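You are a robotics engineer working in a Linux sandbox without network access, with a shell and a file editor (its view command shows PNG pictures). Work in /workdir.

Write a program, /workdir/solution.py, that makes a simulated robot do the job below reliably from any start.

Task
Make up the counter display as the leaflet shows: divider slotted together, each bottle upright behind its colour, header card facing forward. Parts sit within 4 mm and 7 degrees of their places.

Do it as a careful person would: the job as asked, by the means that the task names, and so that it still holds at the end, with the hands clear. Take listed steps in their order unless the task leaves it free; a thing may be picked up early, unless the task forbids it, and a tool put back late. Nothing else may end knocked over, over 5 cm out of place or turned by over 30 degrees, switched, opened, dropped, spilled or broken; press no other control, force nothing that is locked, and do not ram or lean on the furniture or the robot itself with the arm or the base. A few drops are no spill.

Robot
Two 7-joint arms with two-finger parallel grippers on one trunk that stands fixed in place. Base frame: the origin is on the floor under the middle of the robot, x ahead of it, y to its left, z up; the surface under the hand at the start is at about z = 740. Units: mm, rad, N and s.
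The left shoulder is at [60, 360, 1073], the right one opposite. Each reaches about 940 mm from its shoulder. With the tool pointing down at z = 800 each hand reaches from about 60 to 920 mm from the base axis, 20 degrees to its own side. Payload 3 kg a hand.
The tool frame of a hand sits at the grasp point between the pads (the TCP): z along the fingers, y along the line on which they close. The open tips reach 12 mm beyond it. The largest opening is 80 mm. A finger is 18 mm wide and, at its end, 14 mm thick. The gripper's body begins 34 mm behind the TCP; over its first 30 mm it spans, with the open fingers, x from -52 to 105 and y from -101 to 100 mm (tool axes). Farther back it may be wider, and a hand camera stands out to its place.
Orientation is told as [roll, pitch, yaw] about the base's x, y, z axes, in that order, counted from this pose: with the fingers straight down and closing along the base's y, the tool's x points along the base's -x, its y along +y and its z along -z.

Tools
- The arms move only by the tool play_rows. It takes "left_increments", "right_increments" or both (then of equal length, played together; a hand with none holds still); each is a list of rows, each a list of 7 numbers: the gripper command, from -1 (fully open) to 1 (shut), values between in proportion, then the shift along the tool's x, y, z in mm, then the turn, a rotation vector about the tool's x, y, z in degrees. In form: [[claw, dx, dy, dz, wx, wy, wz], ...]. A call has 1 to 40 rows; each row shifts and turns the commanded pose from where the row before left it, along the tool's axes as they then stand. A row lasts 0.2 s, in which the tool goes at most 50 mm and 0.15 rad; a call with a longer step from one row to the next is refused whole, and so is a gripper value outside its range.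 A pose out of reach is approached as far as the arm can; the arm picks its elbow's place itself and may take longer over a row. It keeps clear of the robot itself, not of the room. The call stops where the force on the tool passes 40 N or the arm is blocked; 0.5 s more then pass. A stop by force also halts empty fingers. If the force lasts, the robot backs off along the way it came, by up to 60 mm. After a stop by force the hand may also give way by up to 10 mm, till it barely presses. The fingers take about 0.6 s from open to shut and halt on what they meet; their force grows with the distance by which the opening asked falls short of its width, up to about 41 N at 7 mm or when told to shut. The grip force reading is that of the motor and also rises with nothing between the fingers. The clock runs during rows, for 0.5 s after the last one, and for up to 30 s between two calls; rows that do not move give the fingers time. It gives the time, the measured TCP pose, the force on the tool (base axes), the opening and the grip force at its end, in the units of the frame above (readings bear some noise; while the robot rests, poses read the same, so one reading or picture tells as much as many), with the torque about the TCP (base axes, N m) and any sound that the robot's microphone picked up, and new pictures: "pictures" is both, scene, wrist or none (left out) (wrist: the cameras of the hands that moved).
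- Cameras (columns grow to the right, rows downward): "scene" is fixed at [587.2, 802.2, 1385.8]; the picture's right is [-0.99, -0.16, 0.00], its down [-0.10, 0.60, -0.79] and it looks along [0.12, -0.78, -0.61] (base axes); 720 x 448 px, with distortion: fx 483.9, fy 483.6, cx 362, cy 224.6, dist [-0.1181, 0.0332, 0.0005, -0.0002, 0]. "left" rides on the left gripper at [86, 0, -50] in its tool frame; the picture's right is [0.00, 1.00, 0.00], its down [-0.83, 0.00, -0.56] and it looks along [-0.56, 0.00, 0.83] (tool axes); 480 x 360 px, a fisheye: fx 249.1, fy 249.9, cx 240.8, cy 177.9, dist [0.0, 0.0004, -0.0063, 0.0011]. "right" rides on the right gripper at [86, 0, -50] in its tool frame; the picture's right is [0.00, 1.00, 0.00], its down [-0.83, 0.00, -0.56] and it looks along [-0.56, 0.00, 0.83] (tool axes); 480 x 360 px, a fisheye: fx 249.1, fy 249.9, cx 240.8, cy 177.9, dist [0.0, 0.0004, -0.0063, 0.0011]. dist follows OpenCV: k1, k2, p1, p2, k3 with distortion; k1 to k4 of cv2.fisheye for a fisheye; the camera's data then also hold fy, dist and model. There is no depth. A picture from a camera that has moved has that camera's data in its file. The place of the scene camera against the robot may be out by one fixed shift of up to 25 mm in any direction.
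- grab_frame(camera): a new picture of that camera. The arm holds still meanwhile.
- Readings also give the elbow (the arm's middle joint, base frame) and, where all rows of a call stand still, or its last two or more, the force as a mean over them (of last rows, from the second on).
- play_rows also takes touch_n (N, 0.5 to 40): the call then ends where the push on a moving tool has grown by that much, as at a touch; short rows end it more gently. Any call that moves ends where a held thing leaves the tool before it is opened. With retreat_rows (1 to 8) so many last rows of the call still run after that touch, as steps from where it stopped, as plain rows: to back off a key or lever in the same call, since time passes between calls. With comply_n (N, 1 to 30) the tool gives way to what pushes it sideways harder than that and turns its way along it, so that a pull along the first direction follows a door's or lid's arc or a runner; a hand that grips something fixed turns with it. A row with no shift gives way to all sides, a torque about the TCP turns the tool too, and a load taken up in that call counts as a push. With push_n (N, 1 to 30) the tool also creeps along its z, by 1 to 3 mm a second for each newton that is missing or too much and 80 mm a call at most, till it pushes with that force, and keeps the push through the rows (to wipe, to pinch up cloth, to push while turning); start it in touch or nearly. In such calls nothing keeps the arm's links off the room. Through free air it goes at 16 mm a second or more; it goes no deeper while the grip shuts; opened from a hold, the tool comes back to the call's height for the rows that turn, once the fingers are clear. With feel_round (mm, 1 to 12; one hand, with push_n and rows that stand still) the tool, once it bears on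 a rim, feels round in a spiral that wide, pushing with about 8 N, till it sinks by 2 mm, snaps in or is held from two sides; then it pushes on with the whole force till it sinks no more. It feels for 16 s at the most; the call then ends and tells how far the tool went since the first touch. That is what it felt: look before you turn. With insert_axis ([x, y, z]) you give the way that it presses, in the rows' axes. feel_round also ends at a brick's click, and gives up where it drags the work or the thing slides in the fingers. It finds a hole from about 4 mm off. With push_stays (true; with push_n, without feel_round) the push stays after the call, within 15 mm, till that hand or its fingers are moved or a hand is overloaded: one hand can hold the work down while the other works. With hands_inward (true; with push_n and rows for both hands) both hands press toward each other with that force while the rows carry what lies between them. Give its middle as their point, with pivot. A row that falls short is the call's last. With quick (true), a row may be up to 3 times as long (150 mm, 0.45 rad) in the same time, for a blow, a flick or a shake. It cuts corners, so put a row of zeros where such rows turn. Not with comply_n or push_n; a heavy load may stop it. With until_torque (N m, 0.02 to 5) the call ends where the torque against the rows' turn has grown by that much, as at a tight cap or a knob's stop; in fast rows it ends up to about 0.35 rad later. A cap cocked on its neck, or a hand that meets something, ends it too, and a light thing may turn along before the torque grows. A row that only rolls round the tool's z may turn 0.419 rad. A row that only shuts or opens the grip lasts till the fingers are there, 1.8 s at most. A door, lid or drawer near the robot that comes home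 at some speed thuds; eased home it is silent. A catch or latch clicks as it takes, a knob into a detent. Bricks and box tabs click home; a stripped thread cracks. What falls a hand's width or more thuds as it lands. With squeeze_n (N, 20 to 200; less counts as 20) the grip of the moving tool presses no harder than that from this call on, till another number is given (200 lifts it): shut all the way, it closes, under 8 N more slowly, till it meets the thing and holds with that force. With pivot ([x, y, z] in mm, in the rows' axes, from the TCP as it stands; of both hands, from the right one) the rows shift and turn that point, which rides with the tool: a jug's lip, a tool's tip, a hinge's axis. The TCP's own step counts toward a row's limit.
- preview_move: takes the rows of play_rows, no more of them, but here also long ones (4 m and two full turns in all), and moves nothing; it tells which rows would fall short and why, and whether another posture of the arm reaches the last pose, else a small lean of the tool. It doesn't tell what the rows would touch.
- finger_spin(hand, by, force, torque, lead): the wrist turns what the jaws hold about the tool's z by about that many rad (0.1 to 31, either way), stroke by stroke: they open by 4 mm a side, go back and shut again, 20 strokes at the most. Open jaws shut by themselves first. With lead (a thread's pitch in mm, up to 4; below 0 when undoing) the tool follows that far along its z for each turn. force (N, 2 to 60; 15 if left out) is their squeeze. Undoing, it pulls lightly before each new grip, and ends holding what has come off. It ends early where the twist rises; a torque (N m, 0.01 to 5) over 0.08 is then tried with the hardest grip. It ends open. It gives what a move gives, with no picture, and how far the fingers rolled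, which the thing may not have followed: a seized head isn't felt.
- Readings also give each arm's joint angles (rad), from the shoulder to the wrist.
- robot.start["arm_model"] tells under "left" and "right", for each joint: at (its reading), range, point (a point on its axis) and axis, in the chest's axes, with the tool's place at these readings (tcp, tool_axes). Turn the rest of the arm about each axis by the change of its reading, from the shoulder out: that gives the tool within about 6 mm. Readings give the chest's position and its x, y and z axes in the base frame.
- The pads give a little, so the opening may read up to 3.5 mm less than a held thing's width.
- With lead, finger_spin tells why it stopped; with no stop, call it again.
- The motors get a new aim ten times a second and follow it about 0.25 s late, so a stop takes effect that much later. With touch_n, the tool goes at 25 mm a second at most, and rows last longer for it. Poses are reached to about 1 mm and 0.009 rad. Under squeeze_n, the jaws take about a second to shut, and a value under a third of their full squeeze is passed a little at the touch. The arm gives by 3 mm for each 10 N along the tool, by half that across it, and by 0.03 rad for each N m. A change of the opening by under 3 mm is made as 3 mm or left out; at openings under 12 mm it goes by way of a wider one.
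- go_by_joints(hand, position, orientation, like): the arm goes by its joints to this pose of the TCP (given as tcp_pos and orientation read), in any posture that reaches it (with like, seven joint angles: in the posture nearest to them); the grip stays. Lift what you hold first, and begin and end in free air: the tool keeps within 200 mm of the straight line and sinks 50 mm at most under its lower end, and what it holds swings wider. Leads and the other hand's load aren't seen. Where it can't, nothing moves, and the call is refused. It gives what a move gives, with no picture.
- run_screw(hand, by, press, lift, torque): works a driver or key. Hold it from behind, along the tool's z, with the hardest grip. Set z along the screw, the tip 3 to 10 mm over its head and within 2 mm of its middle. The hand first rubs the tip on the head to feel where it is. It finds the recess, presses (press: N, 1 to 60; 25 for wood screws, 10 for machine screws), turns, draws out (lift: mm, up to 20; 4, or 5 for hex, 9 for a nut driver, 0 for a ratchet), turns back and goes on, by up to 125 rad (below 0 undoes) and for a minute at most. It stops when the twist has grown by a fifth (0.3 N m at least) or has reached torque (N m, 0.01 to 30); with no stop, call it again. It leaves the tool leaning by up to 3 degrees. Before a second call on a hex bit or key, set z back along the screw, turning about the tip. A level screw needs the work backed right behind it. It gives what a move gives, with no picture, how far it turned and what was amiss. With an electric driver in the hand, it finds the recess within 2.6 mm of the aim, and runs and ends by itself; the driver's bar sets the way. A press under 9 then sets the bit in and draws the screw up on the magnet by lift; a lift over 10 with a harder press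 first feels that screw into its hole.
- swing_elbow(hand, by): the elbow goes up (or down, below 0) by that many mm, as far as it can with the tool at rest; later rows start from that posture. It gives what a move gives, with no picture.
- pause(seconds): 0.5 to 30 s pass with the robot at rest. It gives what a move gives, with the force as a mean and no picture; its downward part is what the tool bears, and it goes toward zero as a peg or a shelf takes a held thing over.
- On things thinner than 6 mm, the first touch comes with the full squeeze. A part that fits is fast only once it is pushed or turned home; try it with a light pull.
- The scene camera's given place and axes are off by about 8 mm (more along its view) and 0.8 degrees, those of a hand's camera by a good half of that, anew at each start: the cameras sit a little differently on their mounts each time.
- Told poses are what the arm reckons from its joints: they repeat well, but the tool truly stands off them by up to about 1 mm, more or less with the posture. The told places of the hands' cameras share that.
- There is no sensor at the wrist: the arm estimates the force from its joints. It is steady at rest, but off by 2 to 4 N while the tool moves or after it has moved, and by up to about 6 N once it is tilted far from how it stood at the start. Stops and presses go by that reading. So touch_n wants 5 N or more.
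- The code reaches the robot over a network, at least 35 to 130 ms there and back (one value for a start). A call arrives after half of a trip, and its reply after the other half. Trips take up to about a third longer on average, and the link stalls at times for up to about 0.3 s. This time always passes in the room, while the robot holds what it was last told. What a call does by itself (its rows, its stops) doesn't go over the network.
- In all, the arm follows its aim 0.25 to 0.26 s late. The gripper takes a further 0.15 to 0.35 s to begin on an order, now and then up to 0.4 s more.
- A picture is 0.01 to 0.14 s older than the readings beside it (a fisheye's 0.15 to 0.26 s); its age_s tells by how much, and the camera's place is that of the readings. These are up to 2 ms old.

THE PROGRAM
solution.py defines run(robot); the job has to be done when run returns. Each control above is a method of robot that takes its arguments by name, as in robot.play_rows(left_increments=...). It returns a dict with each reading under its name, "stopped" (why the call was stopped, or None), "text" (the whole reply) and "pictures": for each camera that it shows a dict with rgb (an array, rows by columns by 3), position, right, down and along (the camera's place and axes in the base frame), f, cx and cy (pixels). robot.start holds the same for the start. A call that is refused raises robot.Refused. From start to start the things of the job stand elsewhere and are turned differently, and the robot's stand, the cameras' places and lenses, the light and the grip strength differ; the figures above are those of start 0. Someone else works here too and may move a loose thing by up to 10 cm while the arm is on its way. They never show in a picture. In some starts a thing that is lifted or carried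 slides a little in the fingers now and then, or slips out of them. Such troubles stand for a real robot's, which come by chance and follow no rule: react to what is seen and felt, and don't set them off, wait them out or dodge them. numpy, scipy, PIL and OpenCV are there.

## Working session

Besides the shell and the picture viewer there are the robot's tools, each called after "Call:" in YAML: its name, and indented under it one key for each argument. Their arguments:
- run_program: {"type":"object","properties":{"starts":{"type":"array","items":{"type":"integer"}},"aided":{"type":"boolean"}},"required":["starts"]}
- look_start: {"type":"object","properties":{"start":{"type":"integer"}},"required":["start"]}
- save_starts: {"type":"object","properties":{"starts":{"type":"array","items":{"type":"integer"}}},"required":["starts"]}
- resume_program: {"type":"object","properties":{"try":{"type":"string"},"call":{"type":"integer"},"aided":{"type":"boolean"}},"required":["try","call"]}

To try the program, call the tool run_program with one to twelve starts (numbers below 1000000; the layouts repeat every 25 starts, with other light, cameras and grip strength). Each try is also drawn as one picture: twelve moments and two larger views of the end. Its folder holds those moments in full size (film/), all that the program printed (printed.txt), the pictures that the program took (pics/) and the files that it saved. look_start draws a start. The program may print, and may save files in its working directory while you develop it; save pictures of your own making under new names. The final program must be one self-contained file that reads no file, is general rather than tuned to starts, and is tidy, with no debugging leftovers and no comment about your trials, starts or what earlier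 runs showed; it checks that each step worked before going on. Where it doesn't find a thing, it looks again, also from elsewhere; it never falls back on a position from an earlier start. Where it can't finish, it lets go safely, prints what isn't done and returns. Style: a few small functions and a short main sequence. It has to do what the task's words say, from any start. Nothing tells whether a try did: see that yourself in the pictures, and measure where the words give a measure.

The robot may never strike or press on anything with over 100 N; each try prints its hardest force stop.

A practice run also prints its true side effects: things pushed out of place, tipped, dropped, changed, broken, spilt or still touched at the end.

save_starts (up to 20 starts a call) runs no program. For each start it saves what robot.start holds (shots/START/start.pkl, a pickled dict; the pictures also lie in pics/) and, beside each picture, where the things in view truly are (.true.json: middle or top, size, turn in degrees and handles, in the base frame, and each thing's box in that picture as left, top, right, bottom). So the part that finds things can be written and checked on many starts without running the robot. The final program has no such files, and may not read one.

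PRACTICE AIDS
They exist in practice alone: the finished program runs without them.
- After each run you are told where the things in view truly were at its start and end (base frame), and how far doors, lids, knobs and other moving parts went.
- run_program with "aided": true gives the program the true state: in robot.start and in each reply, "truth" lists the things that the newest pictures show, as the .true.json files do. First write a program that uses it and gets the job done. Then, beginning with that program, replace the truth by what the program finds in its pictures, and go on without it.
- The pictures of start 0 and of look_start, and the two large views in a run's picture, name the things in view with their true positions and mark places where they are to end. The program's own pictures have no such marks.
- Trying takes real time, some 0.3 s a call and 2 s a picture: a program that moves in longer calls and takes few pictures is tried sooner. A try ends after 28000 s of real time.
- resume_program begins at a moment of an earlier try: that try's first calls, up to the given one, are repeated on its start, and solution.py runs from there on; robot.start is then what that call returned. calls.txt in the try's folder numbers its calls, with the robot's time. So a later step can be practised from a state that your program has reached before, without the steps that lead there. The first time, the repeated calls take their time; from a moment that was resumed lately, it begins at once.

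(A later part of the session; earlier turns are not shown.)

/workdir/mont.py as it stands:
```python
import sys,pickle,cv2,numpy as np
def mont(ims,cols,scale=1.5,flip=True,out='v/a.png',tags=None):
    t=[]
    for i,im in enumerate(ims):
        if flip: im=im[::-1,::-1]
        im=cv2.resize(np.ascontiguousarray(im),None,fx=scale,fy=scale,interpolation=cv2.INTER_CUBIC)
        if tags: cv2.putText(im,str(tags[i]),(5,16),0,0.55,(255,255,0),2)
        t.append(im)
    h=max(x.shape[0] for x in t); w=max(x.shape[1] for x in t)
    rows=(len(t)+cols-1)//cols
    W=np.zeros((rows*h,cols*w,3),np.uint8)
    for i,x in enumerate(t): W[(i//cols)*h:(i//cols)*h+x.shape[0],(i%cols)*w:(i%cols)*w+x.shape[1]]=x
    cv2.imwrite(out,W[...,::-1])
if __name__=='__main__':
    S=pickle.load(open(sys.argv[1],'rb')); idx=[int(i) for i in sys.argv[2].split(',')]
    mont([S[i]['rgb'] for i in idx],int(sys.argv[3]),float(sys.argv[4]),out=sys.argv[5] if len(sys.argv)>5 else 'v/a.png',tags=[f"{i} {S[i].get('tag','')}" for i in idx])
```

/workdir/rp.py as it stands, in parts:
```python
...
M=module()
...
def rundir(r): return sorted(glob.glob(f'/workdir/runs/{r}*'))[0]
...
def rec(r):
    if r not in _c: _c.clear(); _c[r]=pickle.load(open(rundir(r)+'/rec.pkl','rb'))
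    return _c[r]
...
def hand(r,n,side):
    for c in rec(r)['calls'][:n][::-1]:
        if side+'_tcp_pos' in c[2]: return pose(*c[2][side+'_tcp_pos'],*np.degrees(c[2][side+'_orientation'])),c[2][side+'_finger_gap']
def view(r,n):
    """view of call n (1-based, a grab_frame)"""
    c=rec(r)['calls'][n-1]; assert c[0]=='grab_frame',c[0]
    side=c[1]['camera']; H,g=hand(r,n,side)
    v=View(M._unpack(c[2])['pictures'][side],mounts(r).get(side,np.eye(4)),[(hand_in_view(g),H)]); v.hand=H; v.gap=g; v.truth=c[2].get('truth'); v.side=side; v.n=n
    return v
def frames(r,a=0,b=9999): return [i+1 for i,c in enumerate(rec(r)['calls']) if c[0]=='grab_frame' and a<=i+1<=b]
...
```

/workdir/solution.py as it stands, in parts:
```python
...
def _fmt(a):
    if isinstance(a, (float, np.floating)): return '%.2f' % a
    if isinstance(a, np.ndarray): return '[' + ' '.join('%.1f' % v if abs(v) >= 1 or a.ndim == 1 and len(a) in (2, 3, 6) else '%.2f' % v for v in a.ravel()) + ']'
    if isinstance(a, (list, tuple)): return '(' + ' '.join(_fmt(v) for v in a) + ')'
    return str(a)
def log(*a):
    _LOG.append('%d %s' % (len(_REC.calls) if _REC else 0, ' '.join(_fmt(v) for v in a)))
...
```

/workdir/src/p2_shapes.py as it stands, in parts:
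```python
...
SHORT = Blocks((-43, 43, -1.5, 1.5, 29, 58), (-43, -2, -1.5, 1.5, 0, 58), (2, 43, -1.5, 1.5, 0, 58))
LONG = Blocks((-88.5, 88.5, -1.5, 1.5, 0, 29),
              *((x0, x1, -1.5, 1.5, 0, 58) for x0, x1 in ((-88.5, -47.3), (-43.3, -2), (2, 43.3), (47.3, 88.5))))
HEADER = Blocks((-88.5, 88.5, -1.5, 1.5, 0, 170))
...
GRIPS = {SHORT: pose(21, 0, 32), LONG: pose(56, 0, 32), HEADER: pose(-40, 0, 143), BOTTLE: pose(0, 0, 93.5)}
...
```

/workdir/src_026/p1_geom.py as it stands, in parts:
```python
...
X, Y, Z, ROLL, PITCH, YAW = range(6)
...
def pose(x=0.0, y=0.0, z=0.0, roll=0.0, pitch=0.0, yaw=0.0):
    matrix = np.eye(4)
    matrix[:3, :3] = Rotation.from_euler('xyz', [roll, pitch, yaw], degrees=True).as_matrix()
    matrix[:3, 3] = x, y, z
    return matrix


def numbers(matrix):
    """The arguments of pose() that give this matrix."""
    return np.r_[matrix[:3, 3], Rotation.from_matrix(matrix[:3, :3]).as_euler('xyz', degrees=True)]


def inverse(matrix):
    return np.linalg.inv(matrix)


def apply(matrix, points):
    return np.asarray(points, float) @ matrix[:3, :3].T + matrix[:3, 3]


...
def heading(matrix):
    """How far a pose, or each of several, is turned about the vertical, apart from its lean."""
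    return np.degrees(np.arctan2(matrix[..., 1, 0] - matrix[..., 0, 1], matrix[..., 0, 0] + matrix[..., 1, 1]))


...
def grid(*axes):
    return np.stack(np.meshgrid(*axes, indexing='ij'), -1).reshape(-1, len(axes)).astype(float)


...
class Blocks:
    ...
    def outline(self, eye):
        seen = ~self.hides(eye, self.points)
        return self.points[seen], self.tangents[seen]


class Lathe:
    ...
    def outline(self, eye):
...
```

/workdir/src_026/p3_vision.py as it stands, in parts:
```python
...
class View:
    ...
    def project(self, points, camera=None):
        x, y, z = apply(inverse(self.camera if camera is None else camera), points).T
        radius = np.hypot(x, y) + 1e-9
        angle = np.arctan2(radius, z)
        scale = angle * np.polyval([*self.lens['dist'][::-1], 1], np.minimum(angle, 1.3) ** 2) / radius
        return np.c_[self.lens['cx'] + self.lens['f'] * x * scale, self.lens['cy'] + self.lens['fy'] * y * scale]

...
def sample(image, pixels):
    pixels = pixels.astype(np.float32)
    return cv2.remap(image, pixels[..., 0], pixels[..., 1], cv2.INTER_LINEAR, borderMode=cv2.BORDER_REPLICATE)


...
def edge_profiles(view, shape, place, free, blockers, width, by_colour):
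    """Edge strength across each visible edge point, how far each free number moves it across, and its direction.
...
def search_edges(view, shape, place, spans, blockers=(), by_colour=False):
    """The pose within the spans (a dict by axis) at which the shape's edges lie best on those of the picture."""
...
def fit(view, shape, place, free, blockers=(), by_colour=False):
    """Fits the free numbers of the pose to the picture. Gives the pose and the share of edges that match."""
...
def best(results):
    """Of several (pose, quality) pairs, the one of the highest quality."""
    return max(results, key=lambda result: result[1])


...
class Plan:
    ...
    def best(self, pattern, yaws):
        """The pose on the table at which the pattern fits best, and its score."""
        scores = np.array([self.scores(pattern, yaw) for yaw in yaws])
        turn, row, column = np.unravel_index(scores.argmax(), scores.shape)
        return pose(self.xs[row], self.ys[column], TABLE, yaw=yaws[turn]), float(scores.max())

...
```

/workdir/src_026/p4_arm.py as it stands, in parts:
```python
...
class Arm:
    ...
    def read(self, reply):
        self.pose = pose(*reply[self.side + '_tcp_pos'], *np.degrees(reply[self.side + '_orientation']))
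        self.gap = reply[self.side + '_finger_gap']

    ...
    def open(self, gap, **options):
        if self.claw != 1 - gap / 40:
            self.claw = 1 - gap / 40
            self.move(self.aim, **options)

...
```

```bash
cd /workdir && python - <<'E'
from rp import *
ims=[];lab=[]
for r,ns in (('031_start21',[131,188,227]),('031_start3',[191,230]),('031_start7',[568]),('031_start9',[183,207,215])):
    for n in ns:
        f=frames(r,0,n)[-1]; v=view(r,f); ims.append(v.rgb.astype(np.uint8)); lab.append(f'{r[4:]} {f}')
mont(ims,3,1,True,'/workdir/v/a.png',lab)
E
./lg 031_start21 218 240 all; ./lg 031_start9 204 222 all
```

```text
220   r swing [400.0 -500.0 1060.0 0.0 0.0 0.0] e [0.9 0.5 0.1 -0.2 0.0 0.0] 
220 from side [0.0 1.2 1.5] 0.90 near [0.0 1.2 1.4] 0.90
221   l [650.7 70.1 866.2 0.0 -0.1 -95.5] e [0.7 -0.2 0.8 0.0 -0.1 0.0] g 3.10 F (0.80 0.00 0.50) 
223 confirm box [595.7 27.5 167.1] moved [5.3 25.2 -7.4] 0.94
224   l [650.6 69.9 990.0 0.0 -0.1 -95.5] e [-0.2 -0.6 -0.2 -0.1 -0.0 0.1] g 3.10 F (-1.00 -1.40 -0.90) 
225   l [603.4 52.1 1060.0 0.0 0.0 -29.5] e [-0.4 0.0 0.1 0.0 0.1 -0.1] g 3.10 F (0.50 0.40 0.50) 
227 search box [595.7 28.2 167.1] 0.94
227 SETBACK the box is not where it was
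228   l [656.5 172.4 1060.0 0.0 0.0 -29.6] e [-0.4 0.3 0.3 0.0 0.1 -0.2] g 3.10 F (1.20 1.10 0.20) 
229   l [656.5 172.4 1060.1 0.0 0.0 -56.8] e [-0.2 -0.1 0.2 0.0 0.1 0.4] g 3.10 F (0.20 -0.60 -1.10) 
230   r swing [462.9 18.8 1000.0 0.0 -30.0 43.2] e [0.1 0.4 -0.1 -0.2 0.0 0.1] 
233   r swing [400.0 -500.0 1060.0 0.0 0.0 0.0] e [-0.8 -0.2 0.3 0.2 -0.2 -0.1] 
233 from side [42.9 -22.9 -53.5] 0.70 near [-1.7 -3.6 -1.5] 0.37
233 set down [645.0 184.0 790.3 0.0 53.5 163.3]
234   l [645.0 184.0 830.3 0.0 53.5 163.3] e [-105.2 -0.9 76.7 0.1 0.0 0.1] g 3.10 F (-0.50 0.90 0.60) ASTRAY
235   l [645.0 184.0 830.3 0.0 53.5 163.3] e [-100.2 0.7 73.2 0.1 -0.7 0.0] g 3.10 F (-1.00 -0.50 0.50) ASTRAY
235 STOPPED the left arm is held up
235 set down [644.3 241.2 790.3 0.0 53.5 168.5]
236   l [644.3 241.2 830.3 -0.0 53.5 168.5] e [-105.8 30.9 68.9 2.5 -0.8 -2.0] g 3.10 F (0.00 0.30 -0.60) ASTRAY
237   l [644.3 241.2 830.3 -0.0 53.5 168.5] e [-103.2 2.3 74.0 -0.2 -1.5 -0.1] g 3.10 F (-0.20 0.10 -1.60) ASTRAY
237 STOPPED the left arm is held up
238   l [678.6 349.9 945.0 0.0 0.0 -104.0] e [0.5 -0.5 0.4 0.3 0.1 -0.2] g 3.10 F (-0.50 -0.40 0.30) 
240 confirm stand [676.1 350.7 -103.9] moved [-0.1 -2.6 0.1] 0.95
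204   r swing [400.0 -500.0 1060.0 0.0 0.0 0.0] e [0.7 0.6 0.1 0.0 0.0 -0.1] 
204 from side [0.5 0.8 -0.6] 0.82 near [0.5 0.8 -0.6] 0.82
205   l [639.3 54.6 870.9 0.1 0.1 -95.6] e [0.2 -0.9 -0.9 0.0 0.0 -0.1] g 3.00 F (1.20 0.10 1.20) 
207 confirm box [642.8 52.0 -95.3] moved [3.0 0.4 0.3] 0.96
207 card_in_hand [-55.7 -1.5 -32.0 -0.1 -0.1 -0.0] 0.85
208   l [635.9 -0.7 847.1 0.1 4.1 -95.3] e [0.1 -0.5 2.5 0.1 0.3 -0.2] g 1.80 F (2.50 -1.50 7.70) 
209 snap
210   l [635.3 -7.3 778.9 0.1 0.1 -95.3] e [-7.0 1.1 70.2 0.3 4.1 -0.2] g 1.80 F (3.60 -1.40 1.10) TOUCH 3
210 seated [-5.1 1.4 77.2 0.3 4.1 -0.2]
211   l [636.9 -0.5 852.9 0.3 4.2 -95.5] e [-0.1 -1.8 -1.2 -0.1 0.1 -0.0] g 1.80 F (3.30 -1.00 -0.70) 
212   l [828.3 221.7 892.6 0.0 0.0 -95.5] e [-0.5 -2.5 -1.0 -0.2 -0.3 0.2] g 1.80 F (-0.40 -1.70 1.10) 
213   l [828.3 221.7 892.3 0.0 0.0 -59.6] e [-1.5 -0.8 -1.5 -0.3 0.1 0.2] g 1.80 F (1.00 -1.40 0.80) 
214   r swing [609.6 107.9 1000.0 0.0 -30.0 40.4] e [-0.1 -1.1 -0.4 0.1 -0.0 -0.2] 
217   r swing [400.0 -500.0 1060.0 0.0 0.0 0.0] e [-0.2 -0.5 0.5 0.1 -0.3 -0.1] 
217 from side [43.6 -42.5 -25.0] 0.72 near [3.7 0.2 -1.9] 0.34
217 set down [772.9 231.1 802.3 0.1 25.1 169.9]
218   l [772.9 231.1 842.3 0.1 25.1 169.9] e [-5.9 -0.0 12.3 -0.1 0.9 0.3] g 1.80 F (-1.20 2.20 24.40) ASTRAY
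219   l [772.9 231.1 842.3 0.1 25.1 169.9] e [-6.4 0.0 11.5 0.2 1.1 -0.1] g 2.00 F (0.80 0.30 3.90) stopped in row 1 (left hand): the force on the tool passed its limit a
219 STOPPED the left arm is held up
219 set down [727.8 245.7 802.3 0.1 25.1 170.5]
220   l [727.8 245.7 842.3 0.1 25.1 170.5] e [-1.3 -0.2 5.4 -0.1 0.6 0.0] g 2.00 F (-4.30 2.70 13.80) ASTRAY
221   l [727.8 245.7 842.3 0.1 25.1 170.5] e [-0.7 0.8 0.4 0.0 0.2 0.1] g 2.00 F (-5.20 3.30 15.60) 
222   l [727.8 245.7 796.3 0.1 25.1 170.5] e [-16.7 0.4 33.9 0.4 -0.2 0.2] g 2.00 F (0.30 0.90 -1.90) TOUCH 4
```

View /workdir/v/a.png

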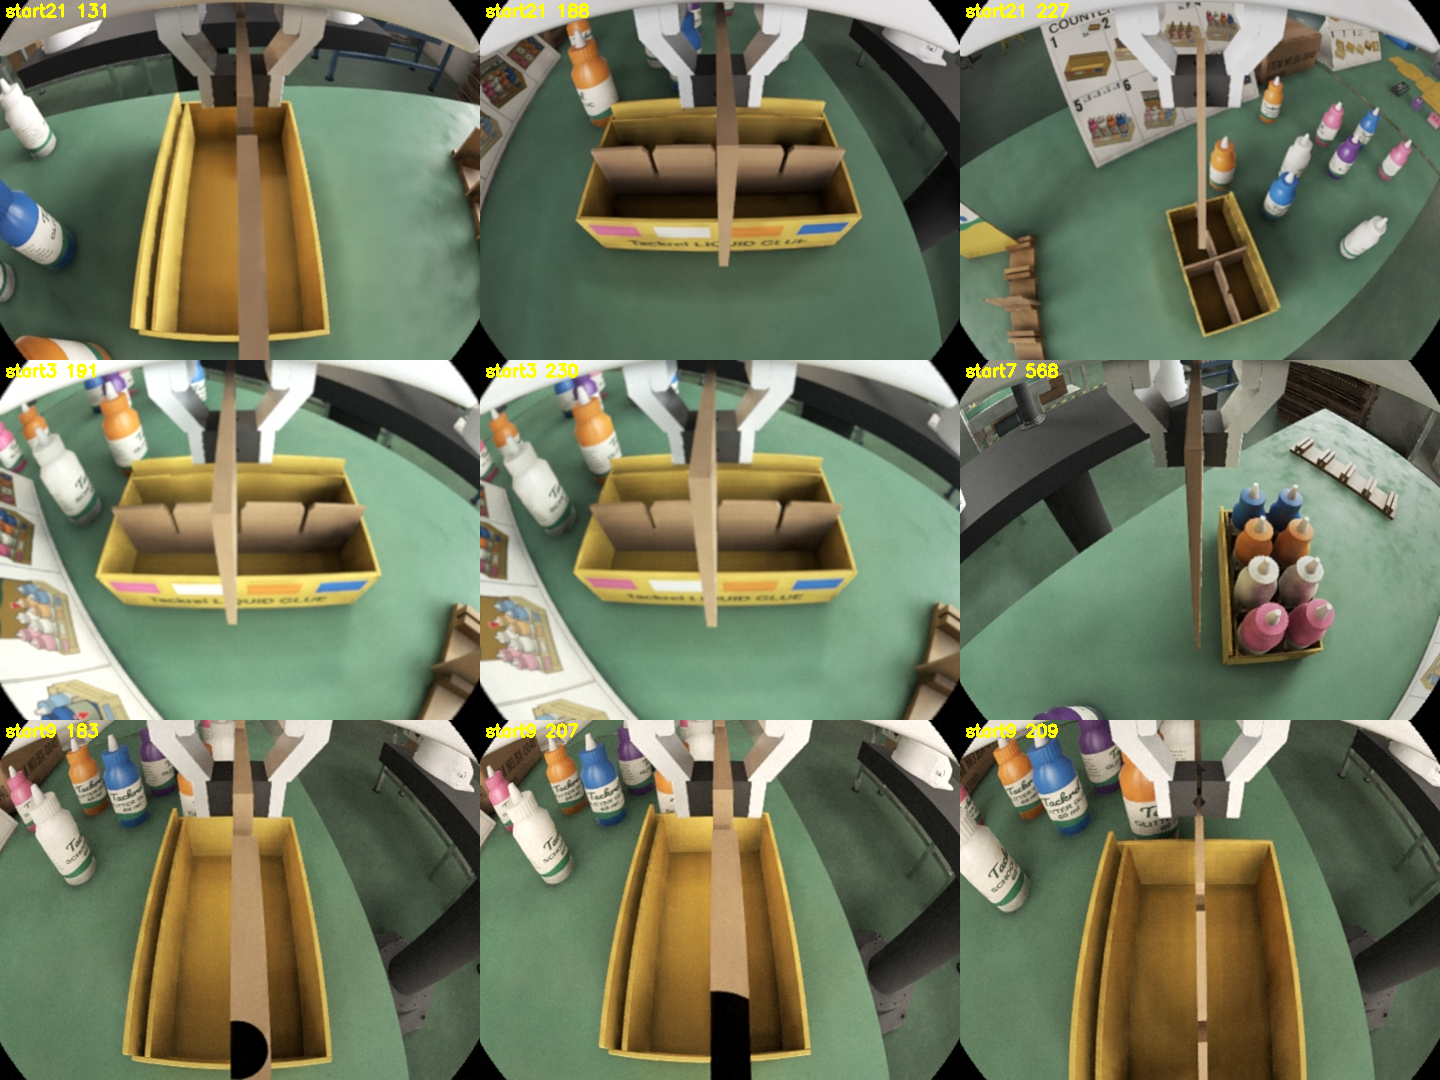

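```bash
cd /workdir && python - <<'E'
from rp import *
R=rec('031_start21')
m=R['start']['arm_model']
for s in ('left','right'):
    print(s)
    a=m[s]
    for k,v in (a.items() if isinstance(a,dict) else enumerate(a)): print(k,v)
for n in (229,234,235,236):
    c=R['calls'][n-1][2]
    print(n,c['left_joint angles'] if 'left_joint angles' in c else [k for k in c],c['left_elbow'],c['left_tcp_pos'],c.get('stopped'))
print(R['calls'][233][2].keys())
E
```

```text
left
at [0.18413, -0.26424, 0.15254, 2.49931, 0.05009, 0.90373, 0.2995]
range [[-2.86234, 2.86234], [-1.72788, 1.72788], [-2.86234, 2.86234], [0.10472, 3.03687], [-2.86234, 2.86234], [-0.57596, 3.12414], [-3.64774, 2.07694]]
point [[60.0, 360.0, 0.0], [60.0, 360.0, 0.0], [-21.1, 375.1, 305.0], [54.0, 348.4, 326.3], [389.7, 240.1, 153.6], [389.7, 240.1, 153.6], [473.8, 214.1, 46.7]]
axis [[0.0, 0.0, -1.0], [0.183, 0.9831, 0.0], [0.2567, -0.0478, -0.9653], [0.3251, 0.9448, 0.0397], [-0.7507, 0.2324, 0.6184], [0.2959, 0.9552, 0.0003], [-0.0005, -0.0001, 1.0]]
slides [False, False, False, False, False, False, False]
tcp [473.9, 214.1, -53.3]
tool_axes [[-1.0, 0.0009, -0.0005], [0.0009, 1.0, 0.0001], [0.0005, 0.0001, -1.0]]
right
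at [0.14573, -0.1782, 0.09285, 2.28499, 0.01955, 1.03533, 0.22672]
range [[-2.86234, 2.86234], [-1.72788, 1.72788], [-2.86234, 2.86234], [0.10472, 3.03687], [-2.86234, 2.86234], [-0.57596, 3.12414], [-3.64774, 2.07694]]
point [[60.0, -360.0, 0.0], [60.0, -360.0, 0.0], [4.6, -368.1, 311.0], [83.5, -348.8, 325.6], [445.7, -263.4, 200.1], [445.7, -263.4, 200.1], [531.4, -243.6, 93.0]]
axis [[0.0, 0.0, 1.0], [-0.1452, 0.9894, 0.0], [-0.1754, -0.0257, 0.9842], [-0.2348, 0.9719, -0.0164], [0.8373, 0.1937, -0.5112], [-0.2251, 0.9743, 0.0004], [-0.0011, 0.0001, -1.0]]
slides [False, False, False, False, False, False, False]
tcp [531.2, -243.6, -7.0]
tool_axes [[-1.0, -0.0004, 0.0011], [-0.0004, 1.0, 0.0001], [-0.0011, 0.0001, -1.0]]
229 [0.278, 0.241, 0.031, 1.778, -0.01, 1.122, -0.672] [209.0, 315.1, 1360.0] [656.3, 172.5, 1060.3] None
234 [0.298, 0.335, -0.012, 2.45, -0.012, -0.578, -3.129] [233.9, 307.1, 1344.0] [646.2, 184.6, 960.5] None
235 [0.328, 0.347, -0.042, 2.445, -0.028, -0.572, -3.108] [236.0, 304.0, 1342.1] [645.6, 183.1, 954.4] None
236 [0.25, 0.326, 0.002, 2.471, -0.002, -0.572, -3.145] [233.9, 316.1, 1345.9] [645.6, 209.4, 956.4] None
dict_keys(['stopped', 'clock', 'left_tcp_pos', 'left_orientation', 'left_ft_force', 'left_torque', 'left_finger_gap', 'left_grasp_force', 'left_joint angles', 'left_elbow', 'left hand out of reach, approached as far as the arm can', 'right_tcp_pos', 'right_orientation', 'right_ft_force', 'right_torque', 'right_finger_gap', 'right_grasp_force', 'right_joint angles', 'right_elbow', "left joints allow a turn about the tool's z of", 'chest position', 'chest axes', 'truth', 'pictures'])
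```

```bash
cd /workdir && cat > t32.py <<'E'
from rp import *
import re,sys
def cases(r):
    L=open(rundir(r)+'/log.txt').read().split('\n')
    for l in L:
        if 'card_in_hand' in l:
            n=int(l.split()[0]); x=float(l.split('[')[1].split()[0])
            yield n,(LONG if x<-45 else SHORT if x<0 else HEADER)
def own(v,shape):
    held=v.hand@inverse(GRIPS[shape])
    p=search_edges(v,shape,held,{Y:3,YAW:1.5})
    p,q0=fit(v,shape,p,(Y,YAW))
    p1,q1=fit(v,shape,p,(X,Y,Z,PITCH,YAW))
    p2=search_edges(v,shape,p,{X:6,Y:0.6,Z:6,PITCH:6})
    p2,q2=fit(v,shape,p2,(X,Y,Z,PITCH,YAW))
    return q0,numbers(inverse(held)@p1)[[0,2,4]],q1,numbers(inverse(held)@p2)[[0,2,4]],q2
if __name__=='__main__':
  for r,extra in (('031_start21',[(227,SHORT),(223,SHORT)]),('031_start3',[]),('031_start7',[]),('031_start9',[(209,LONG),(185,LONG)])):
    for n,shape in list(cases(r))+extra:
        f=frames(r,0,n)[-1]; v=view(r,f)
        print(r[4:],f,{LONG:'L',SHORT:'S',HEADER:'H'}[shape],M._fmt(own(v,shape)))
E
python t32.py
```

```text
start21 131 L (0.81 [-1.5 1.4 -0.4] 0.94 [-1.5 1.4 -0.4] 0.94)
start21 188 S (0.62 [-2.6 3.2 -0.0] 0.93 [-2.0 3.7 -1.4] 0.96)
start21 227 S (0.60 [-0.2 0.1 0.1] 0.63 [9.4 -1.0 2.7] 0.67)
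start21 223 S (0.72 [0.1 0.3 -0.4] 0.76 [0.1 0.3 -0.4] 0.76)
start3 145 L (0.65 [-0.9 0.8 0.7] 0.69 [1.6 1.0 0.4] 0.76)
start3 191 S (0.72 [-1.3 1.5 -0.1] 0.80 [-1.3 1.5 -0.1] 0.80)
start3 204 S (0.58 [0.5 3.0 -1.6] 0.63 [-2.9 2.2 2.7] 0.78)
start3 217 S (0.64 [0.5 2.7 -1.4] 0.69 [-0.7 4.1 0.2] 0.75)
start3 230 S (0.48 [0.5 1.0 -1.2] 0.51 [-6.9 -1.3 2.0] 0.55)
start3 243 S (0.49 [0.2 0.2 -0.7] 0.49 [-7.1 -5.4 1.9] 0.51)
start3 263 S (0.78 [0.5 1.6 -1.0] 0.86 [-4.2 4.3 0.8] 0.72)
start3 272 S (0.84 [0.5 1.0 -0.9] 0.89 [-4.5 3.7 1.1] 0.67)
start3 281 S (0.79 [0.6 1.4 -0.9] 0.85 [-4.5 4.2 1.0] 0.72)
start3 290 S (0.80 [0.6 1.2 -0.9] 0.86 [-4.7 4.3 0.9] 0.72)
start3 299 S (0.80 [0.8 1.2 -0.8] 0.89 [-4.6 4.2 0.9] 0.72)
start7 131 L (0.01 [-0.5 1.1 -0.2] 0.04 [3.2 -0.1 -2.5] 0.04)
start7 177 S (0.86 [-1.2 1.0 0.1] 0.92 [-1.3 0.8 -0.5] 0.91)
start7 212 S (0.74 [-2.1 0.4 1.0] 0.94 [-2.0 0.6 -0.1] 0.91)
start7 247 S (0.67 [-2.8 1.1 1.0] 0.92 [-2.5 1.4 -0.3] 0.97)
start7 260 S (0.60 [-2.8 1.3 1.0] 0.92 [-2.5 1.5 -0.3] 0.97)
start7 568 H (0.83 [-0.9 -4.2 1.5] 0.91 [0.2 3.4 1.5] 0.83)
start9 183 L (0.89 [-0.3 0.0 0.3] 0.86 [-0.3 0.0 0.3] 0.86)
start9 207 L (0.86 [0.7 0.3 -1.2] 0.80 [0.7 0.3 -1.2] 0.80)
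start9 209 L (0.76 [0.1 0.1 0.2] 0.79 [0.1 0.1 0.2] 0.79)
start9 185 L (0.85 [-0.5 0.1 0.5] 0.89 [-0.5 0.1 0.5] 0.89)
```

```bash
cd /workdir && cat > t33.py <<'E'
from rp import *
from t32 import cases
def ratio(v,shape,place,far=75):
    points,tangents=v.outline(shape,place)
    eye=apply(inverse(place),v.camera[:3,3])
    keep=(tangents[:,1]==0)&(points[:,1]*eye[1]<0)&(np.linalg.norm(points-eye,axis=1)<far)
    pts=points[keep]*(1,0,1)
    offs=np.linspace(-2,2,21)
    px=v.project(apply(place,(pts[:,None]+offs[:,None]*(0,1,0)).reshape(-1,3))).reshape(len(pts),-1,2)
    ch=np.linalg.norm(np.diff(sample(v.smooth,px),axis=1),axis=2)
    inner=ch[:,5:15].max(1); outer=np.minimum(ch[:,1:4].max(1),ch[:,16:19].max(1))
    return len(pts),float(np.median(inner/outer)),float(np.mean(inner<outer))
def own(v,shape,grip=None):
    held=v.hand@inverse(GRIPS[shape] if grip is None else grip)
    p=search_edges(v,shape,held,{Y:3,YAW:1.5})
    p,q0=fit(v,shape,p,(Y,YAW))
    return q0,numbers(inverse(held)@p)[[1,5]],ratio(v,shape,p),ratio(v,shape,p,110)
if __name__=='__main__':
  for r,extra in (('031_start21',[(227,SHORT),(223,SHORT)]),('031_start3',[]),('031_start7',[]),('031_start9',[(209,LONG),(185,LONG)])):
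    for n,shape in list(cases(r))+extra:
        f=frames(r,0,n)[-1]; v=view(r,f)
        print(r[4:],f,{LONG:'L',SHORT:'S',HEADER:'H'}[shape],M._fmt(own(v,shape)))
E
python t33.py; grep mount runs/031_start7/log.txt; python rp.py 031_start7 131,177,260 3 1
```

```text
start21 131 L (0.81 [0.4 0.3] (28 0.13 1.00) (36 0.14 0.92))
start21 188 S (0.62 [-0.8 0.4] (64 0.15 1.00) (72 0.18 1.00))
start21 227 S (0.60 [-0.6 0.1] (62 13.78 0.06) (72 8.73 0.06))
start21 223 S (0.72 [2.0 0.3] (63 2.54 0.21) (72 2.48 0.18))
start3 145 L (0.65 [-1.0 0.2] (28 0.15 0.96) (36 0.26 0.94))
start3 191 S (0.72 [0.5 -0.5] (65 0.36 0.94) (72 0.36 0.94))
start3 204 S (0.58 [-0.0 -0.2] (65 0.27 0.95) (72 0.27 0.93))
start3 217 S (0.64 [0.5 -0.2] (65 0.32 0.91) (72 0.31 0.92))
start3 230 S (0.48 [-0.0 0.5] (65 6.14 0.09) (72 6.40 0.10))
start3 243 S (0.49 [0.2 0.5] (64 7.05 0.05) (72 7.20 0.08))
start3 263 S (0.78 [0.2 -0.2] (65 0.22 0.97) (72 0.25 0.97))
start3 272 S (0.84 [0.4 -0.1] (65 0.33 1.00) (72 0.33 1.00))
start3 281 S (0.79 [0.5 -0.1] (65 0.32 0.98) (72 0.32 0.99))
start3 290 S (0.80 [0.4 -0.1] (65 0.34 0.97) (72 0.37 0.97))
start3 299 S (0.80 [0.6 -0.1] (65 0.28 1.00) (72 0.29 1.00))
start7 131 L (0.01 [-2.8 0.5] (28 26.39 0.00) (28 26.39 0.00))
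start7 177 S (0.86 [1.1 0.2] (69 0.08 1.00) (72 0.10 1.00))
start7 212 S (0.74 [0.5 -0.1] (69 0.13 1.00) (72 0.13 1.00))
start7 247 S (0.67 [1.0 0.0] (68 0.07 1.00) (72 0.07 1.00))
start7 260 S (0.60 [0.9 -0.1] (69 0.07 1.00) (72 0.07 1.00))
start7 568 H (0.83 [-0.6 -0.9] (32 0.22 0.88) (47 0.37 0.91))
start9 183 L (0.89 [-1.6 0.0] (28 0.22 0.89) (28 0.22 0.89))
start9 207 L (0.86 [-1.3 0.1] (28 0.16 0.96) (28 0.16 0.96))
start9 209 L (0.76 [1.4 0.6] (28 1.46 0.25) (28 1.46 0.25))
start9 185 L (0.85 [-1.3 -0.0] (28 0.23 0.93) (28 0.23 0.93))
42 mount [-4.6 0.5 -0.6 -0.1 0.3 -0.3] box [759.1 187.7 740.0 0.0 0.0 166.9] 7.69 0.31
59 mount [-0.8 1.4 2.9 -0.2 -0.1 0.1] box [758.0 185.9 740.0 0.0 0.0 166.9] 7.67 0.22
```

View /workdir/v/a.png

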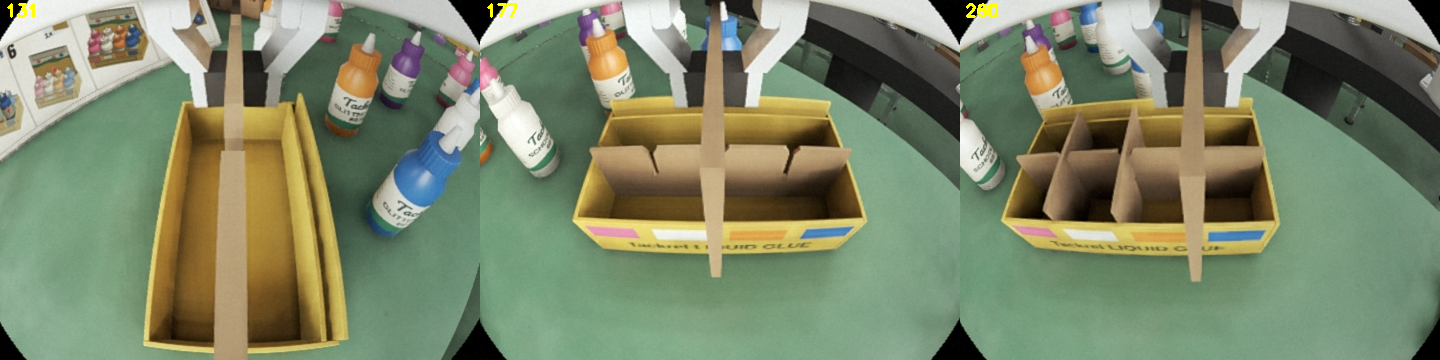

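```bash
cd /workdir && grep -h ' mount \[' runs/025*/log.txt runs/02[0-4]*/log.txt | awk 'NR%2==0{print $3}' | tr -d '[' | sort -n | uniq | tr '\n' ' '; cat > t34.py <<'E'
from rp import *
from t32 import cases
import time
def both_edges(v,shape,place):
    found=edge_profiles(v,shape,place,[Y],(),6,False)
    if found is None: return 0.
    strength,slopes,tangents=found
    points=v.outline(shape,place)[0]
    matched=(strength[:,19:30].max(1)>=strength.max(1))&(strength.max(1)>0.15)
    return min(matched[(points[:,1]*side>0)&(tangents[:,1]==0)].mean() for side in (-1,1))
def own(v,shape,grip=None):
    held=v.hand@inverse(GRIPS[shape] if grip is None else grip)
    res=[]
    for y in np.arange(-3,3.1,0.75):
        p=search_edges(v,shape,held@pose(y=y),{Y:0.5,Z:3,YAW:1})
        p,_=fit(v,shape,p,(Y,Z,YAW))
        res.append((p,both_edges(v,shape,p)))
    p,q=best(res)
    return q,numbers(inverse(held)@p)[[1,2,5]],np.array([r[1]*10 for r in res])
if __name__=='__main__':
  for r,extra in (('031_start21',[(227,SHORT),(223,SHORT)]),('031_start3',[]),('031_start7',[]),('031_start9',[(209,LONG),(185,LONG)])):
    for n,shape in list(cases(r))+extra:
        f=frames(r,0,n)[-1]; v=view(r,f); t=time.time()
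        print(r[4:],f,{LONG:'L',SHORT:'S',HEADER:'H'}[shape],M._fmt(own(v,shape)),'%.1f'%(time.time()-t))
E
python t34.py
```

```text
-6.4 -5.0 -3.7 -3.6 -2.9 -2.8 -2.7 -2.2 -0.9 -0.8 -0.0 0.0 0.5 0.6 0.8 0.9 1.0 1.8 2.1 3.7 5.1 start21 131 L (0.94 [0.4 0.7 0.3] [1.7 1.7 0.85 3.1 9.4 8.5 2.2 0.33 1.0]) 0.2
start21 188 S (0.74 [-0.8 3.3 0.4] [2.2 7.2 6.8 7.4 5.8 1.5 1.8 1.8 1.2]) 0.2
start21 227 S (0.38 [-3.9 2.0 -1.5] [3.8 0.69 1.5 1.2 2.4 0.27 0.97 0.97 1.1]) 0.2
start21 223 S (0.16 [-0.3 0.7 -0.9] [0.28 0.69 0.83 0.83 1.6 1.4 1.1 1.2 1.4]) 0.2
start3 145 L (0.43 [1.0 2.2 -0.2] [0.00 2.2 3.1 3.1 0.99 1.3 4.3 3.5 1.6]) 0.2
start3 191 S (0.57 [0.4 0.5 -0.5] [0.56 0.83 0.96 0.56 5.7 5.6 5.1 0.00 0.83]) 0.2
start3 204 S (0.55 [-0.2 3.0 -0.5] [0.42 0.68 0.14 5.5 5.4 5.3 0.58 0.42 0.28]) 0.1
start3 217 S (0.60 [0.3 3.1 -0.4] [0.83 1.4 0.42 0.14 6.0 5.7 5.8 0.32 0.56]) 0.1
start3 230 S (0.56 [0.1 3.2 -0.5] [0.42 0.69 0.83 0.28 5.6 5.5 2.1 0.23 1.2]) 0.1
start3 243 S (0.48 [0.4 2.8 -0.3] [0.42 0.83 0.82 0.14 4.8 4.8 4.6 0.79 0.83]) 0.1
start3 263 S (0.54 [-0.0 2.1 -0.4] [1.5 1.4 0.14 5.4 5.3 5.0 4.5 1.1 0.97]) 0.2
start3 272 S (0.53 [0.1 1.8 -0.4] [0.83 0.83 0.41 5.3 5.1 5.1 5.0 0.97 1.1]) 0.2
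start3 281 S (0.52 [0.3 1.8 -0.3] [0.83 0.97 0.41 5.0 5.2 5.1 5.2 0.28 0.56]) 0.2
start3 290 S (0.53 [0.1 2.0 -0.4] [0.69 0.69 0.68 5.3 4.9 4.8 4.8 0.56 0.56]) 0.2
start3 299 S (0.52 [0.6 0.4 -0.1] [0.69 0.83 0.82 5.2 5.2 4.8 5.2 0.42 0.42]) 0.2
start7 131 L (0.94 [-0.8 0.2 0.0] [0.00 0.71 6.1 9.4 6.8 0.10 2.0 1.8 0.77]) 0.2
start7 177 S (0.86 [1.1 0.4 0.1] [2.4 0.97 0.97 0.56 8.6 8.5 8.3 0.28 0.97]) 0.2
start7 212 S (0.88 [0.5 0.1 -0.2] [1.1 1.2 1.4 0.28 8.8 8.8 8.6 0.00 1.7]) 0.2
start7 247 S (0.61 [1.0 1.0 -0.0] [1.4 0.83 1.4 0.00 6.0 5.8 6.1 0.00 1.1]) 0.2
start7 260 S (0.71 [0.9 0.9 -0.1] [1.4 1.5 1.2 0.00 7.1 5.6 6.4 0.00 0.97]) 0.2
start7 568 H (0.45 [-0.5 -0.8 -0.9] [1.6 0.36 0.98 4.5 4.3 3.3 3.4 3.6 1.3]) 0.2
start9 183 L (0.96 [-1.6 0.0 0.0] [0.49 2.6 9.6 4.6 0.00 1.1 1.8 1.2 4.6]) 0.2
start9 207 L (0.74 [-1.3 0.1 0.1] [0.36 0.00 7.4 7.4 0.33 0.71 1.8 1.1 3.3]) 0.2
start9 209 L (0.25 [2.6 -1.9 -0.8] [0.36 1.8 1.8 1.1 0.36 0.71 1.4 0.71 2.5]) 0.2
start9 185 L (0.93 [-1.3 0.1 -0.0] [0.66 2.4 9.3 9.3 0.67 0.00 0.71 0.00 1.1]) 0.1
```

```bash
cd /workdir && grep mount runs/031_start3/log.txt; python - <<'E'
from rp import *
ims=[];lab=[]
for r,n in (('031_start3',145),('031_start3',191),('031_start3',230),('031_start21',188),('031_start21',223),('031_start7',568),('031_start9',209)):
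    v=view(r,n); ims.append(v.rgb.astype(np.uint8)[:,190:290]); lab.append(f'{n}')
mont(ims,7,2.4,True,'/workdir/v/a.png',lab)
E
```

```text
42 mount [5.1 -1.3 -5.6 -0.4 0.2 0.2] box [620.4 122.7 740.0 0.0 0.0 101.0] 7.63 0.23
59 mount [-2.8 -0.7 -2.0 0.4 0.2 0.5] box [619.9 121.3 740.0 0.0 0.0 101.1] 7.60 0.38
```

View /workdir/v/a.png

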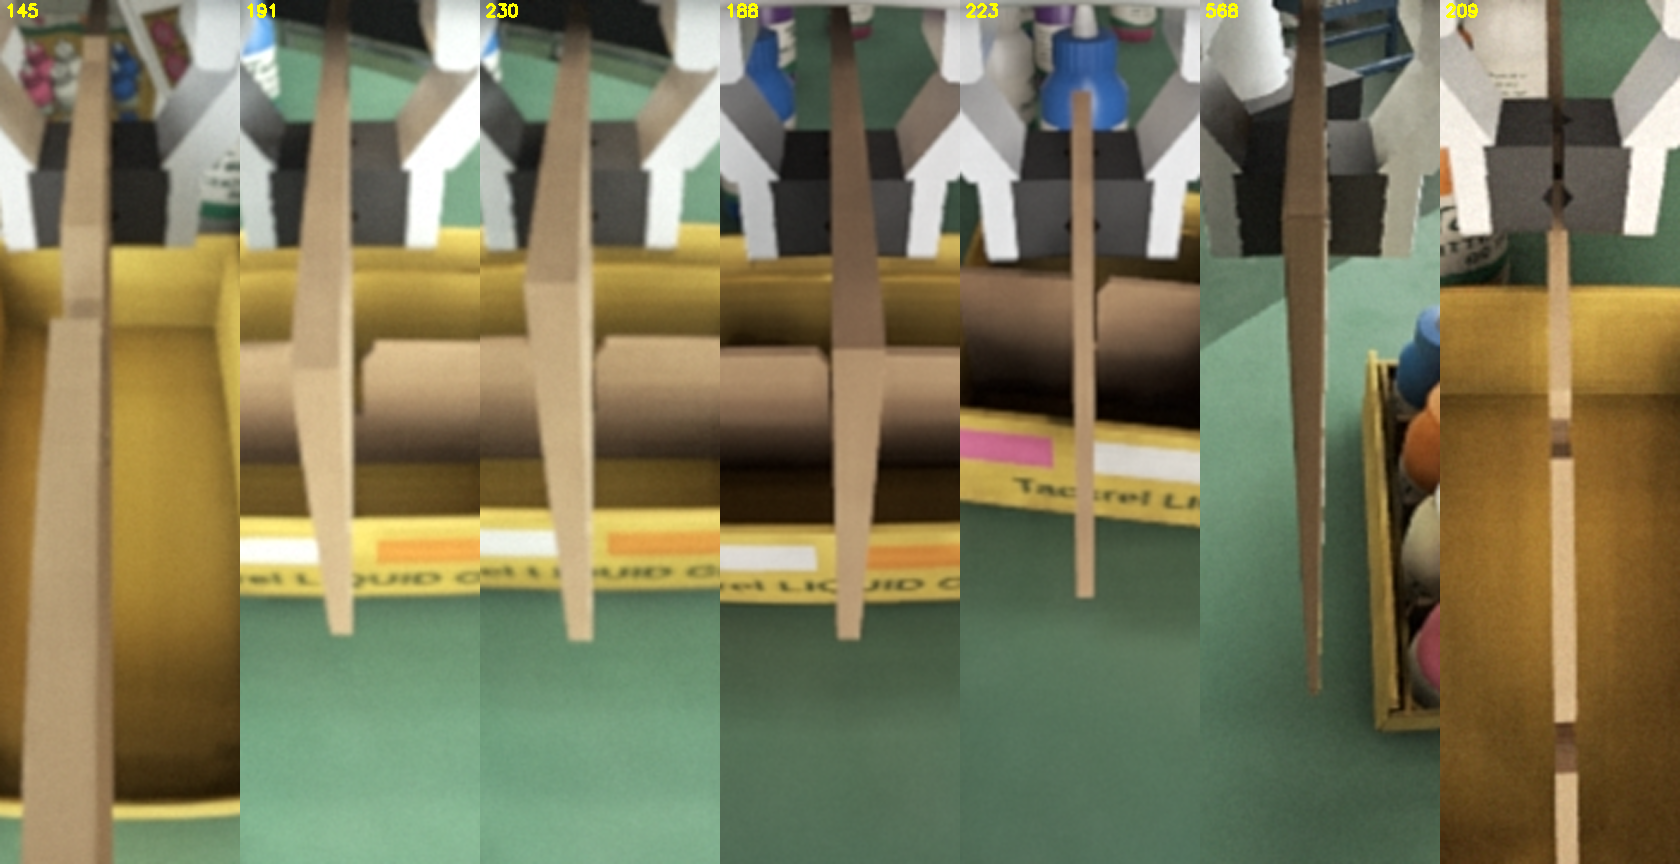

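```bash
cd /workdir && cat > t35.py <<'E'
from rp import *
import glob,os,sys
out=[]
for d in sorted(glob.glob('runs/025_*')+glob.glob('runs/031_*')):
    r=os.path.basename(d)
    L=open(d+'/log.txt').read().split('\n'); row=[]
    for i,l in enumerate(L):
        if ' card_in_hand' in l:
            n=int(l.split()[0]); ih=np.array(l.split('[')[1].split(']')[0].split(),float)
            cl=[x for x in L[:i] if 'confirm box' in x][-1]; b=np.array(cl.split('[')[1].split(']')[0].split(),float)
            f=frames(r,0,n)[-1]; H,g=hand(r,f,'left'); T=rec(r)['calls'][f-1][2].get('truth')
            if not T: continue
            est=H@pose(*ih); nom=H@pose(ih[0],0,ih[2],0,ih[4],0)
            k='L' if ih[0]<-45 else 'S' if ih[0]<0 else 'H'; h={'L':29,'S':29,'H':85}[k]
            cen=apply(est,(0,0,h))
            c=min(T,key=lambda t:np.linalg.norm(np.array(t['centre'])-cen))
            bx=[t for t in T if 'box' in t['name'] or 'tray' in t['name'] or 'display' in t['name']]
            if not out: print([t['name'] for t in T], c); out.append(1)
            bx=min(T,key=lambda t:np.linalg.norm(np.array(t['centre'])-(b[0],b[1],770)))
            if np.linalg.norm(np.array(c['centre'])-cen)>6: continue
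            # error of the card-minus-box vector, in the card's frame
            def err(p): return p[:3,:3].T@((apply(p,(0,0,h))-(b[0],b[1],0))-(np.array(c['centre'])-(*bx['centre'][:2],0)))
            dy=lambda p:(heading(p)-b[2]-(c['yaw']-bx['yaw'])+45)%90-45
            row.append('%s y%.1f/%.1f w%.1f/%.1f x%.1f'%(k,err(est)[1],err(nom)[1],dy(est),dy(nom),err(est)[0]))
            out.append((k,err(est)[1],err(nom)[1],dy(est),dy(nom),err(est)[0]))
    print(r[4:],' | '.join(row[:5]))
a=np.array([o[1:] for o in out[1:]]); print(np.sqrt((a**2).mean(0)),np.abs(a).max(0))
E
python t35.py
```

```text
['counter box', 'long divider strip', 'short divider strip', 'short divider strip', 'short divider strip', 'header card', 'blue display bottle', 'white display bottle', 'pink display bottle', 'orange display bottle', 'blue display bottle', 'white display bottle', 'orange display bottle', 'pink display bottle', 'strip stand', 'purple display bottle'] {'name': 'long divider strip', 'centre': [674.0, 82.0, 850.0], 'size': [177.0, 3.0, 58.0], 'yaw': -118.0, 'tilt': 1, 'foot_top_z': [819.0, 881.0]}
start10 L y-0.5/0.0 w-0.5/-0.7 x-0.4 | S y-0.3/-1.2 w-0.4/0.1 x-1.3 | S y-1.1/-1.7 w-0.2/0.1 x-0.6 | S y-0.3/-1.1 w-0.5/-0.2 x-1.1 | S y-0.4/-1.6 w0.4/0.6 x-1.0
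start11 L y0.4/-0.0 w-0.5/-0.2 x-1.5 | S y-0.4/0.8 w0.1/0.3 x-0.1 | S y0.2/1.2 w-0.4/-0.1 x0.2 | S y-0.3/0.9 w0.1/0.2 x0.0 | H y-1.6/-0.5 w-0.7/0.0 x-1.7
start12 L y-0.3/-0.9 w0.4/0.4 x0.1 | S y0.8/0.2 w0.1/-0.1 x-1.1 | S y-0.3/-0.4 w0.3/-0.1 x-0.4 | S y-0.8/-1.6 w-0.3/-0.5 x-1.1
start14 L y-0.6/1.0 w0.2/0.2 x1.2 | S y-0.4/-0.6 w-0.1/-0.1 x-1.6 | S y-0.6/-0.6 w-0.2/-0.2 x0.3 | S y-0.7/-0.8 w0.3/0.3 x-1.3 | H y-0.9/1.0 w-0.7/-0.2 x3.0
start15 L y-0.6/-0.3 w0.7/0.5 x-0.5 | S y0.3/1.5 w0.1/0.1 x-0.7 | S y-1.2/-0.3 w-0.4/-0.5 x-0.9 | S y0.3/1.4 w-0.1/-0.1 x-0.2 | H y-0.1/-0.4 w-0.2/-0.4 x0.5
start17 L y0.3/0.8 w-0.8/-0.1 x4.5
start18 L y0.2/-0.7 w-0.6/-0.4 x1.0 | S y0.4/0.9 w0.2/0.0 x-0.6 | S y-0.8/-0.2 w-1.1/-1.1 x-1.2 | S y0.5/0.9 w-0.2/-0.3 x-0.3 | S y-0.6/0.3 w0.3/0.2 x-0.0
start19 L y0.5/0.5 w-0.7/-0.7 x-4.4 | S y-0.4/0.9 w0.1/-0.0 x-1.1 | S y0.1/0.9 w-0.2/-0.1 x-0.4 | S y-0.7/0.4 w0.2/0.1 x0.0 | H y0.4/-0.8 w0.7/-0.2 x-2.5
start20 L y-0.1/0.7 w0.0/0.0 x-3.6
start21 L y0.4/1.0 w-0.1/-0.3 x-5.2 | S y-0.4/0.9 w-0.2/-0.2 x-0.9 | S y0.3/1.3 w-0.4/-0.5 x-1.1 | S y0.2/1.6 w-0.4/-0.3 x-2.1 | S y-1.0/0.4 w0.3/0.3 x-0.8
start23 L y0.3/0.1 w-0.0/0.6 x0.4 | S y0.4/-0.4 w0.2/-0.2 x-0.2 | S y0.1/-1.0 w0.5/0.1 x-0.1 | S y0.4/-0.7 w0.5/-0.1 x-1.1 | H y-1.0/-0.2 w0.4/0.8 x0.9
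start8 L y-1.0/1.0 w0.4/0.2 x1.5 | S y-0.6/-1.1 w-0.3/0.1 x-0.3 | S y-0.1/-0.0 w-0.1/0.2 x-0.6 | S y-0.3/-0.7 w-0.2/0.2 x-1.5 | H y-0.7/0.8 w0.5/1.4 x2.9
start21 L y0.1/0.2 w0.2/0.1 x-0.2 | S y0.3/0.9 w-0.8/-1.0 x-0.3
start3 L y0.5/1.3 w0.2/0.1 x-0.6 | S y-1.6/-1.8 w-1.0/-0.5 x-0.7 | S y-0.3/-0.3 w-0.7/-0.6 x-1.1 | S y-1.7/-2.0 w0.1/-0.4 x-0.8 | S y-1.4/-1.4 w0.2/-0.3 x0.1
start7 L y0.2/0.7 w0.3/0.1 x0.2 | S y-0.4/-1.1 w0.7/0.3 x-1.8 | S y0.2/-0.1 w0.2/0.3 x-0.4 | S y-0.6/-1.4 w0.0/0.1 x-1.2 | S y-0.4/-1.1 w-0.0/-0.0 x-0.9
start9 L y-0.8/0.9 w-0.8/-0.8 x-0.0 | L y-0.4/1.1 w0.6/0.6 x-0.5
[0.67 0.92 0.43 0.42 1.52] [1.69 1.99 1.09 1.41 5.15]
```

```bash
cd /workdir && cat > t36.py <<'E'
from rp import *
from t32 import cases
import matplotlib; matplotlib.use('Agg')
E
python - <<'E'
from rp import *
from t32 import cases
ys=np.arange(-13,13.1,0.2)
def prof(v):
    pts=apply(v.hand,grid([-10],ys,[-9,-7,-5,-3]))
    return sample(v.warmth,v.project(pts).reshape(len(ys),-1,2)).mean(1)
ims=[]
for r,extra in (('031_start21',[(227,SHORT),(223,SHORT)]),('031_start3',[]),('031_start7',[]),('031_start9',[(209,LONG),(185,LONG)])):
    im=np.full((300,520,3),255,np.uint8)
    for k,(n,shape) in enumerate(list(cases(r))[:6]+extra):
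        f=frames(r,0,n)[-1]; v=view(r,f); p=prof(v)
        lo=np.percentile(p,15); print(r[4:],f,{LONG:'L',SHORT:'S',HEADER:'H'}[shape],'%.2f %.2f'%(lo,p.max()),'w %.1f %.1f'%((p>lo+0.3).sum()*0.2,(p>(lo+p.max())/2).sum()*0.2))
        cv2.polylines(im,[np.int32(np.c_[(ys+13)*20,170-150*p])],False,[(255,0,0),(0,160,0),(0,0,255),(0,0,0),(200,0,200),(0,180,180)][k%6],1)
    ims.append(im)
mont(ims,2,1,True,'/workdir/v/a.png',['21','3','7','9'])
E
```

```text
start21 131 L 0.58 0.87 w 0.0 10.8
start21 188 S -0.07 0.75 w 9.2 8.6
start21 227 S -0.14 0.61 w 5.8 5.4
start21 223 S -0.18 0.71 w 5.4 5.0
start3 145 L 0.11 0.73 w 16.4 15.8
start3 191 S 0.03 0.62 w 10.0 10.0
start3 204 S -0.02 0.64 w 11.6 11.2
start3 217 S 0.01 0.65 w 11.8 11.6
start3 230 S 0.01 0.65 w 11.8 11.8
start3 243 S 0.06 0.66 w 11.8 11.8
start7 131 L 0.23 0.66 w 2.2 11.2
start7 177 S 0.08 0.68 w 8.8 8.8
start7 212 S 0.04 0.67 w 9.0 8.8
start7 247 S 0.06 0.66 w 8.8 8.8
start7 260 S 0.07 0.67 w 8.8 8.8
start7 568 H -0.09 0.81 w 15.8 8.6
start9 183 L 0.20 0.77 w 9.4 9.6
start9 207 L 0.16 0.76 w 10.0 10.2
start9 209 L -0.01 0.73 w 3.2 2.8
start9 185 L 0.11 0.75 w 9.6 9.2
```

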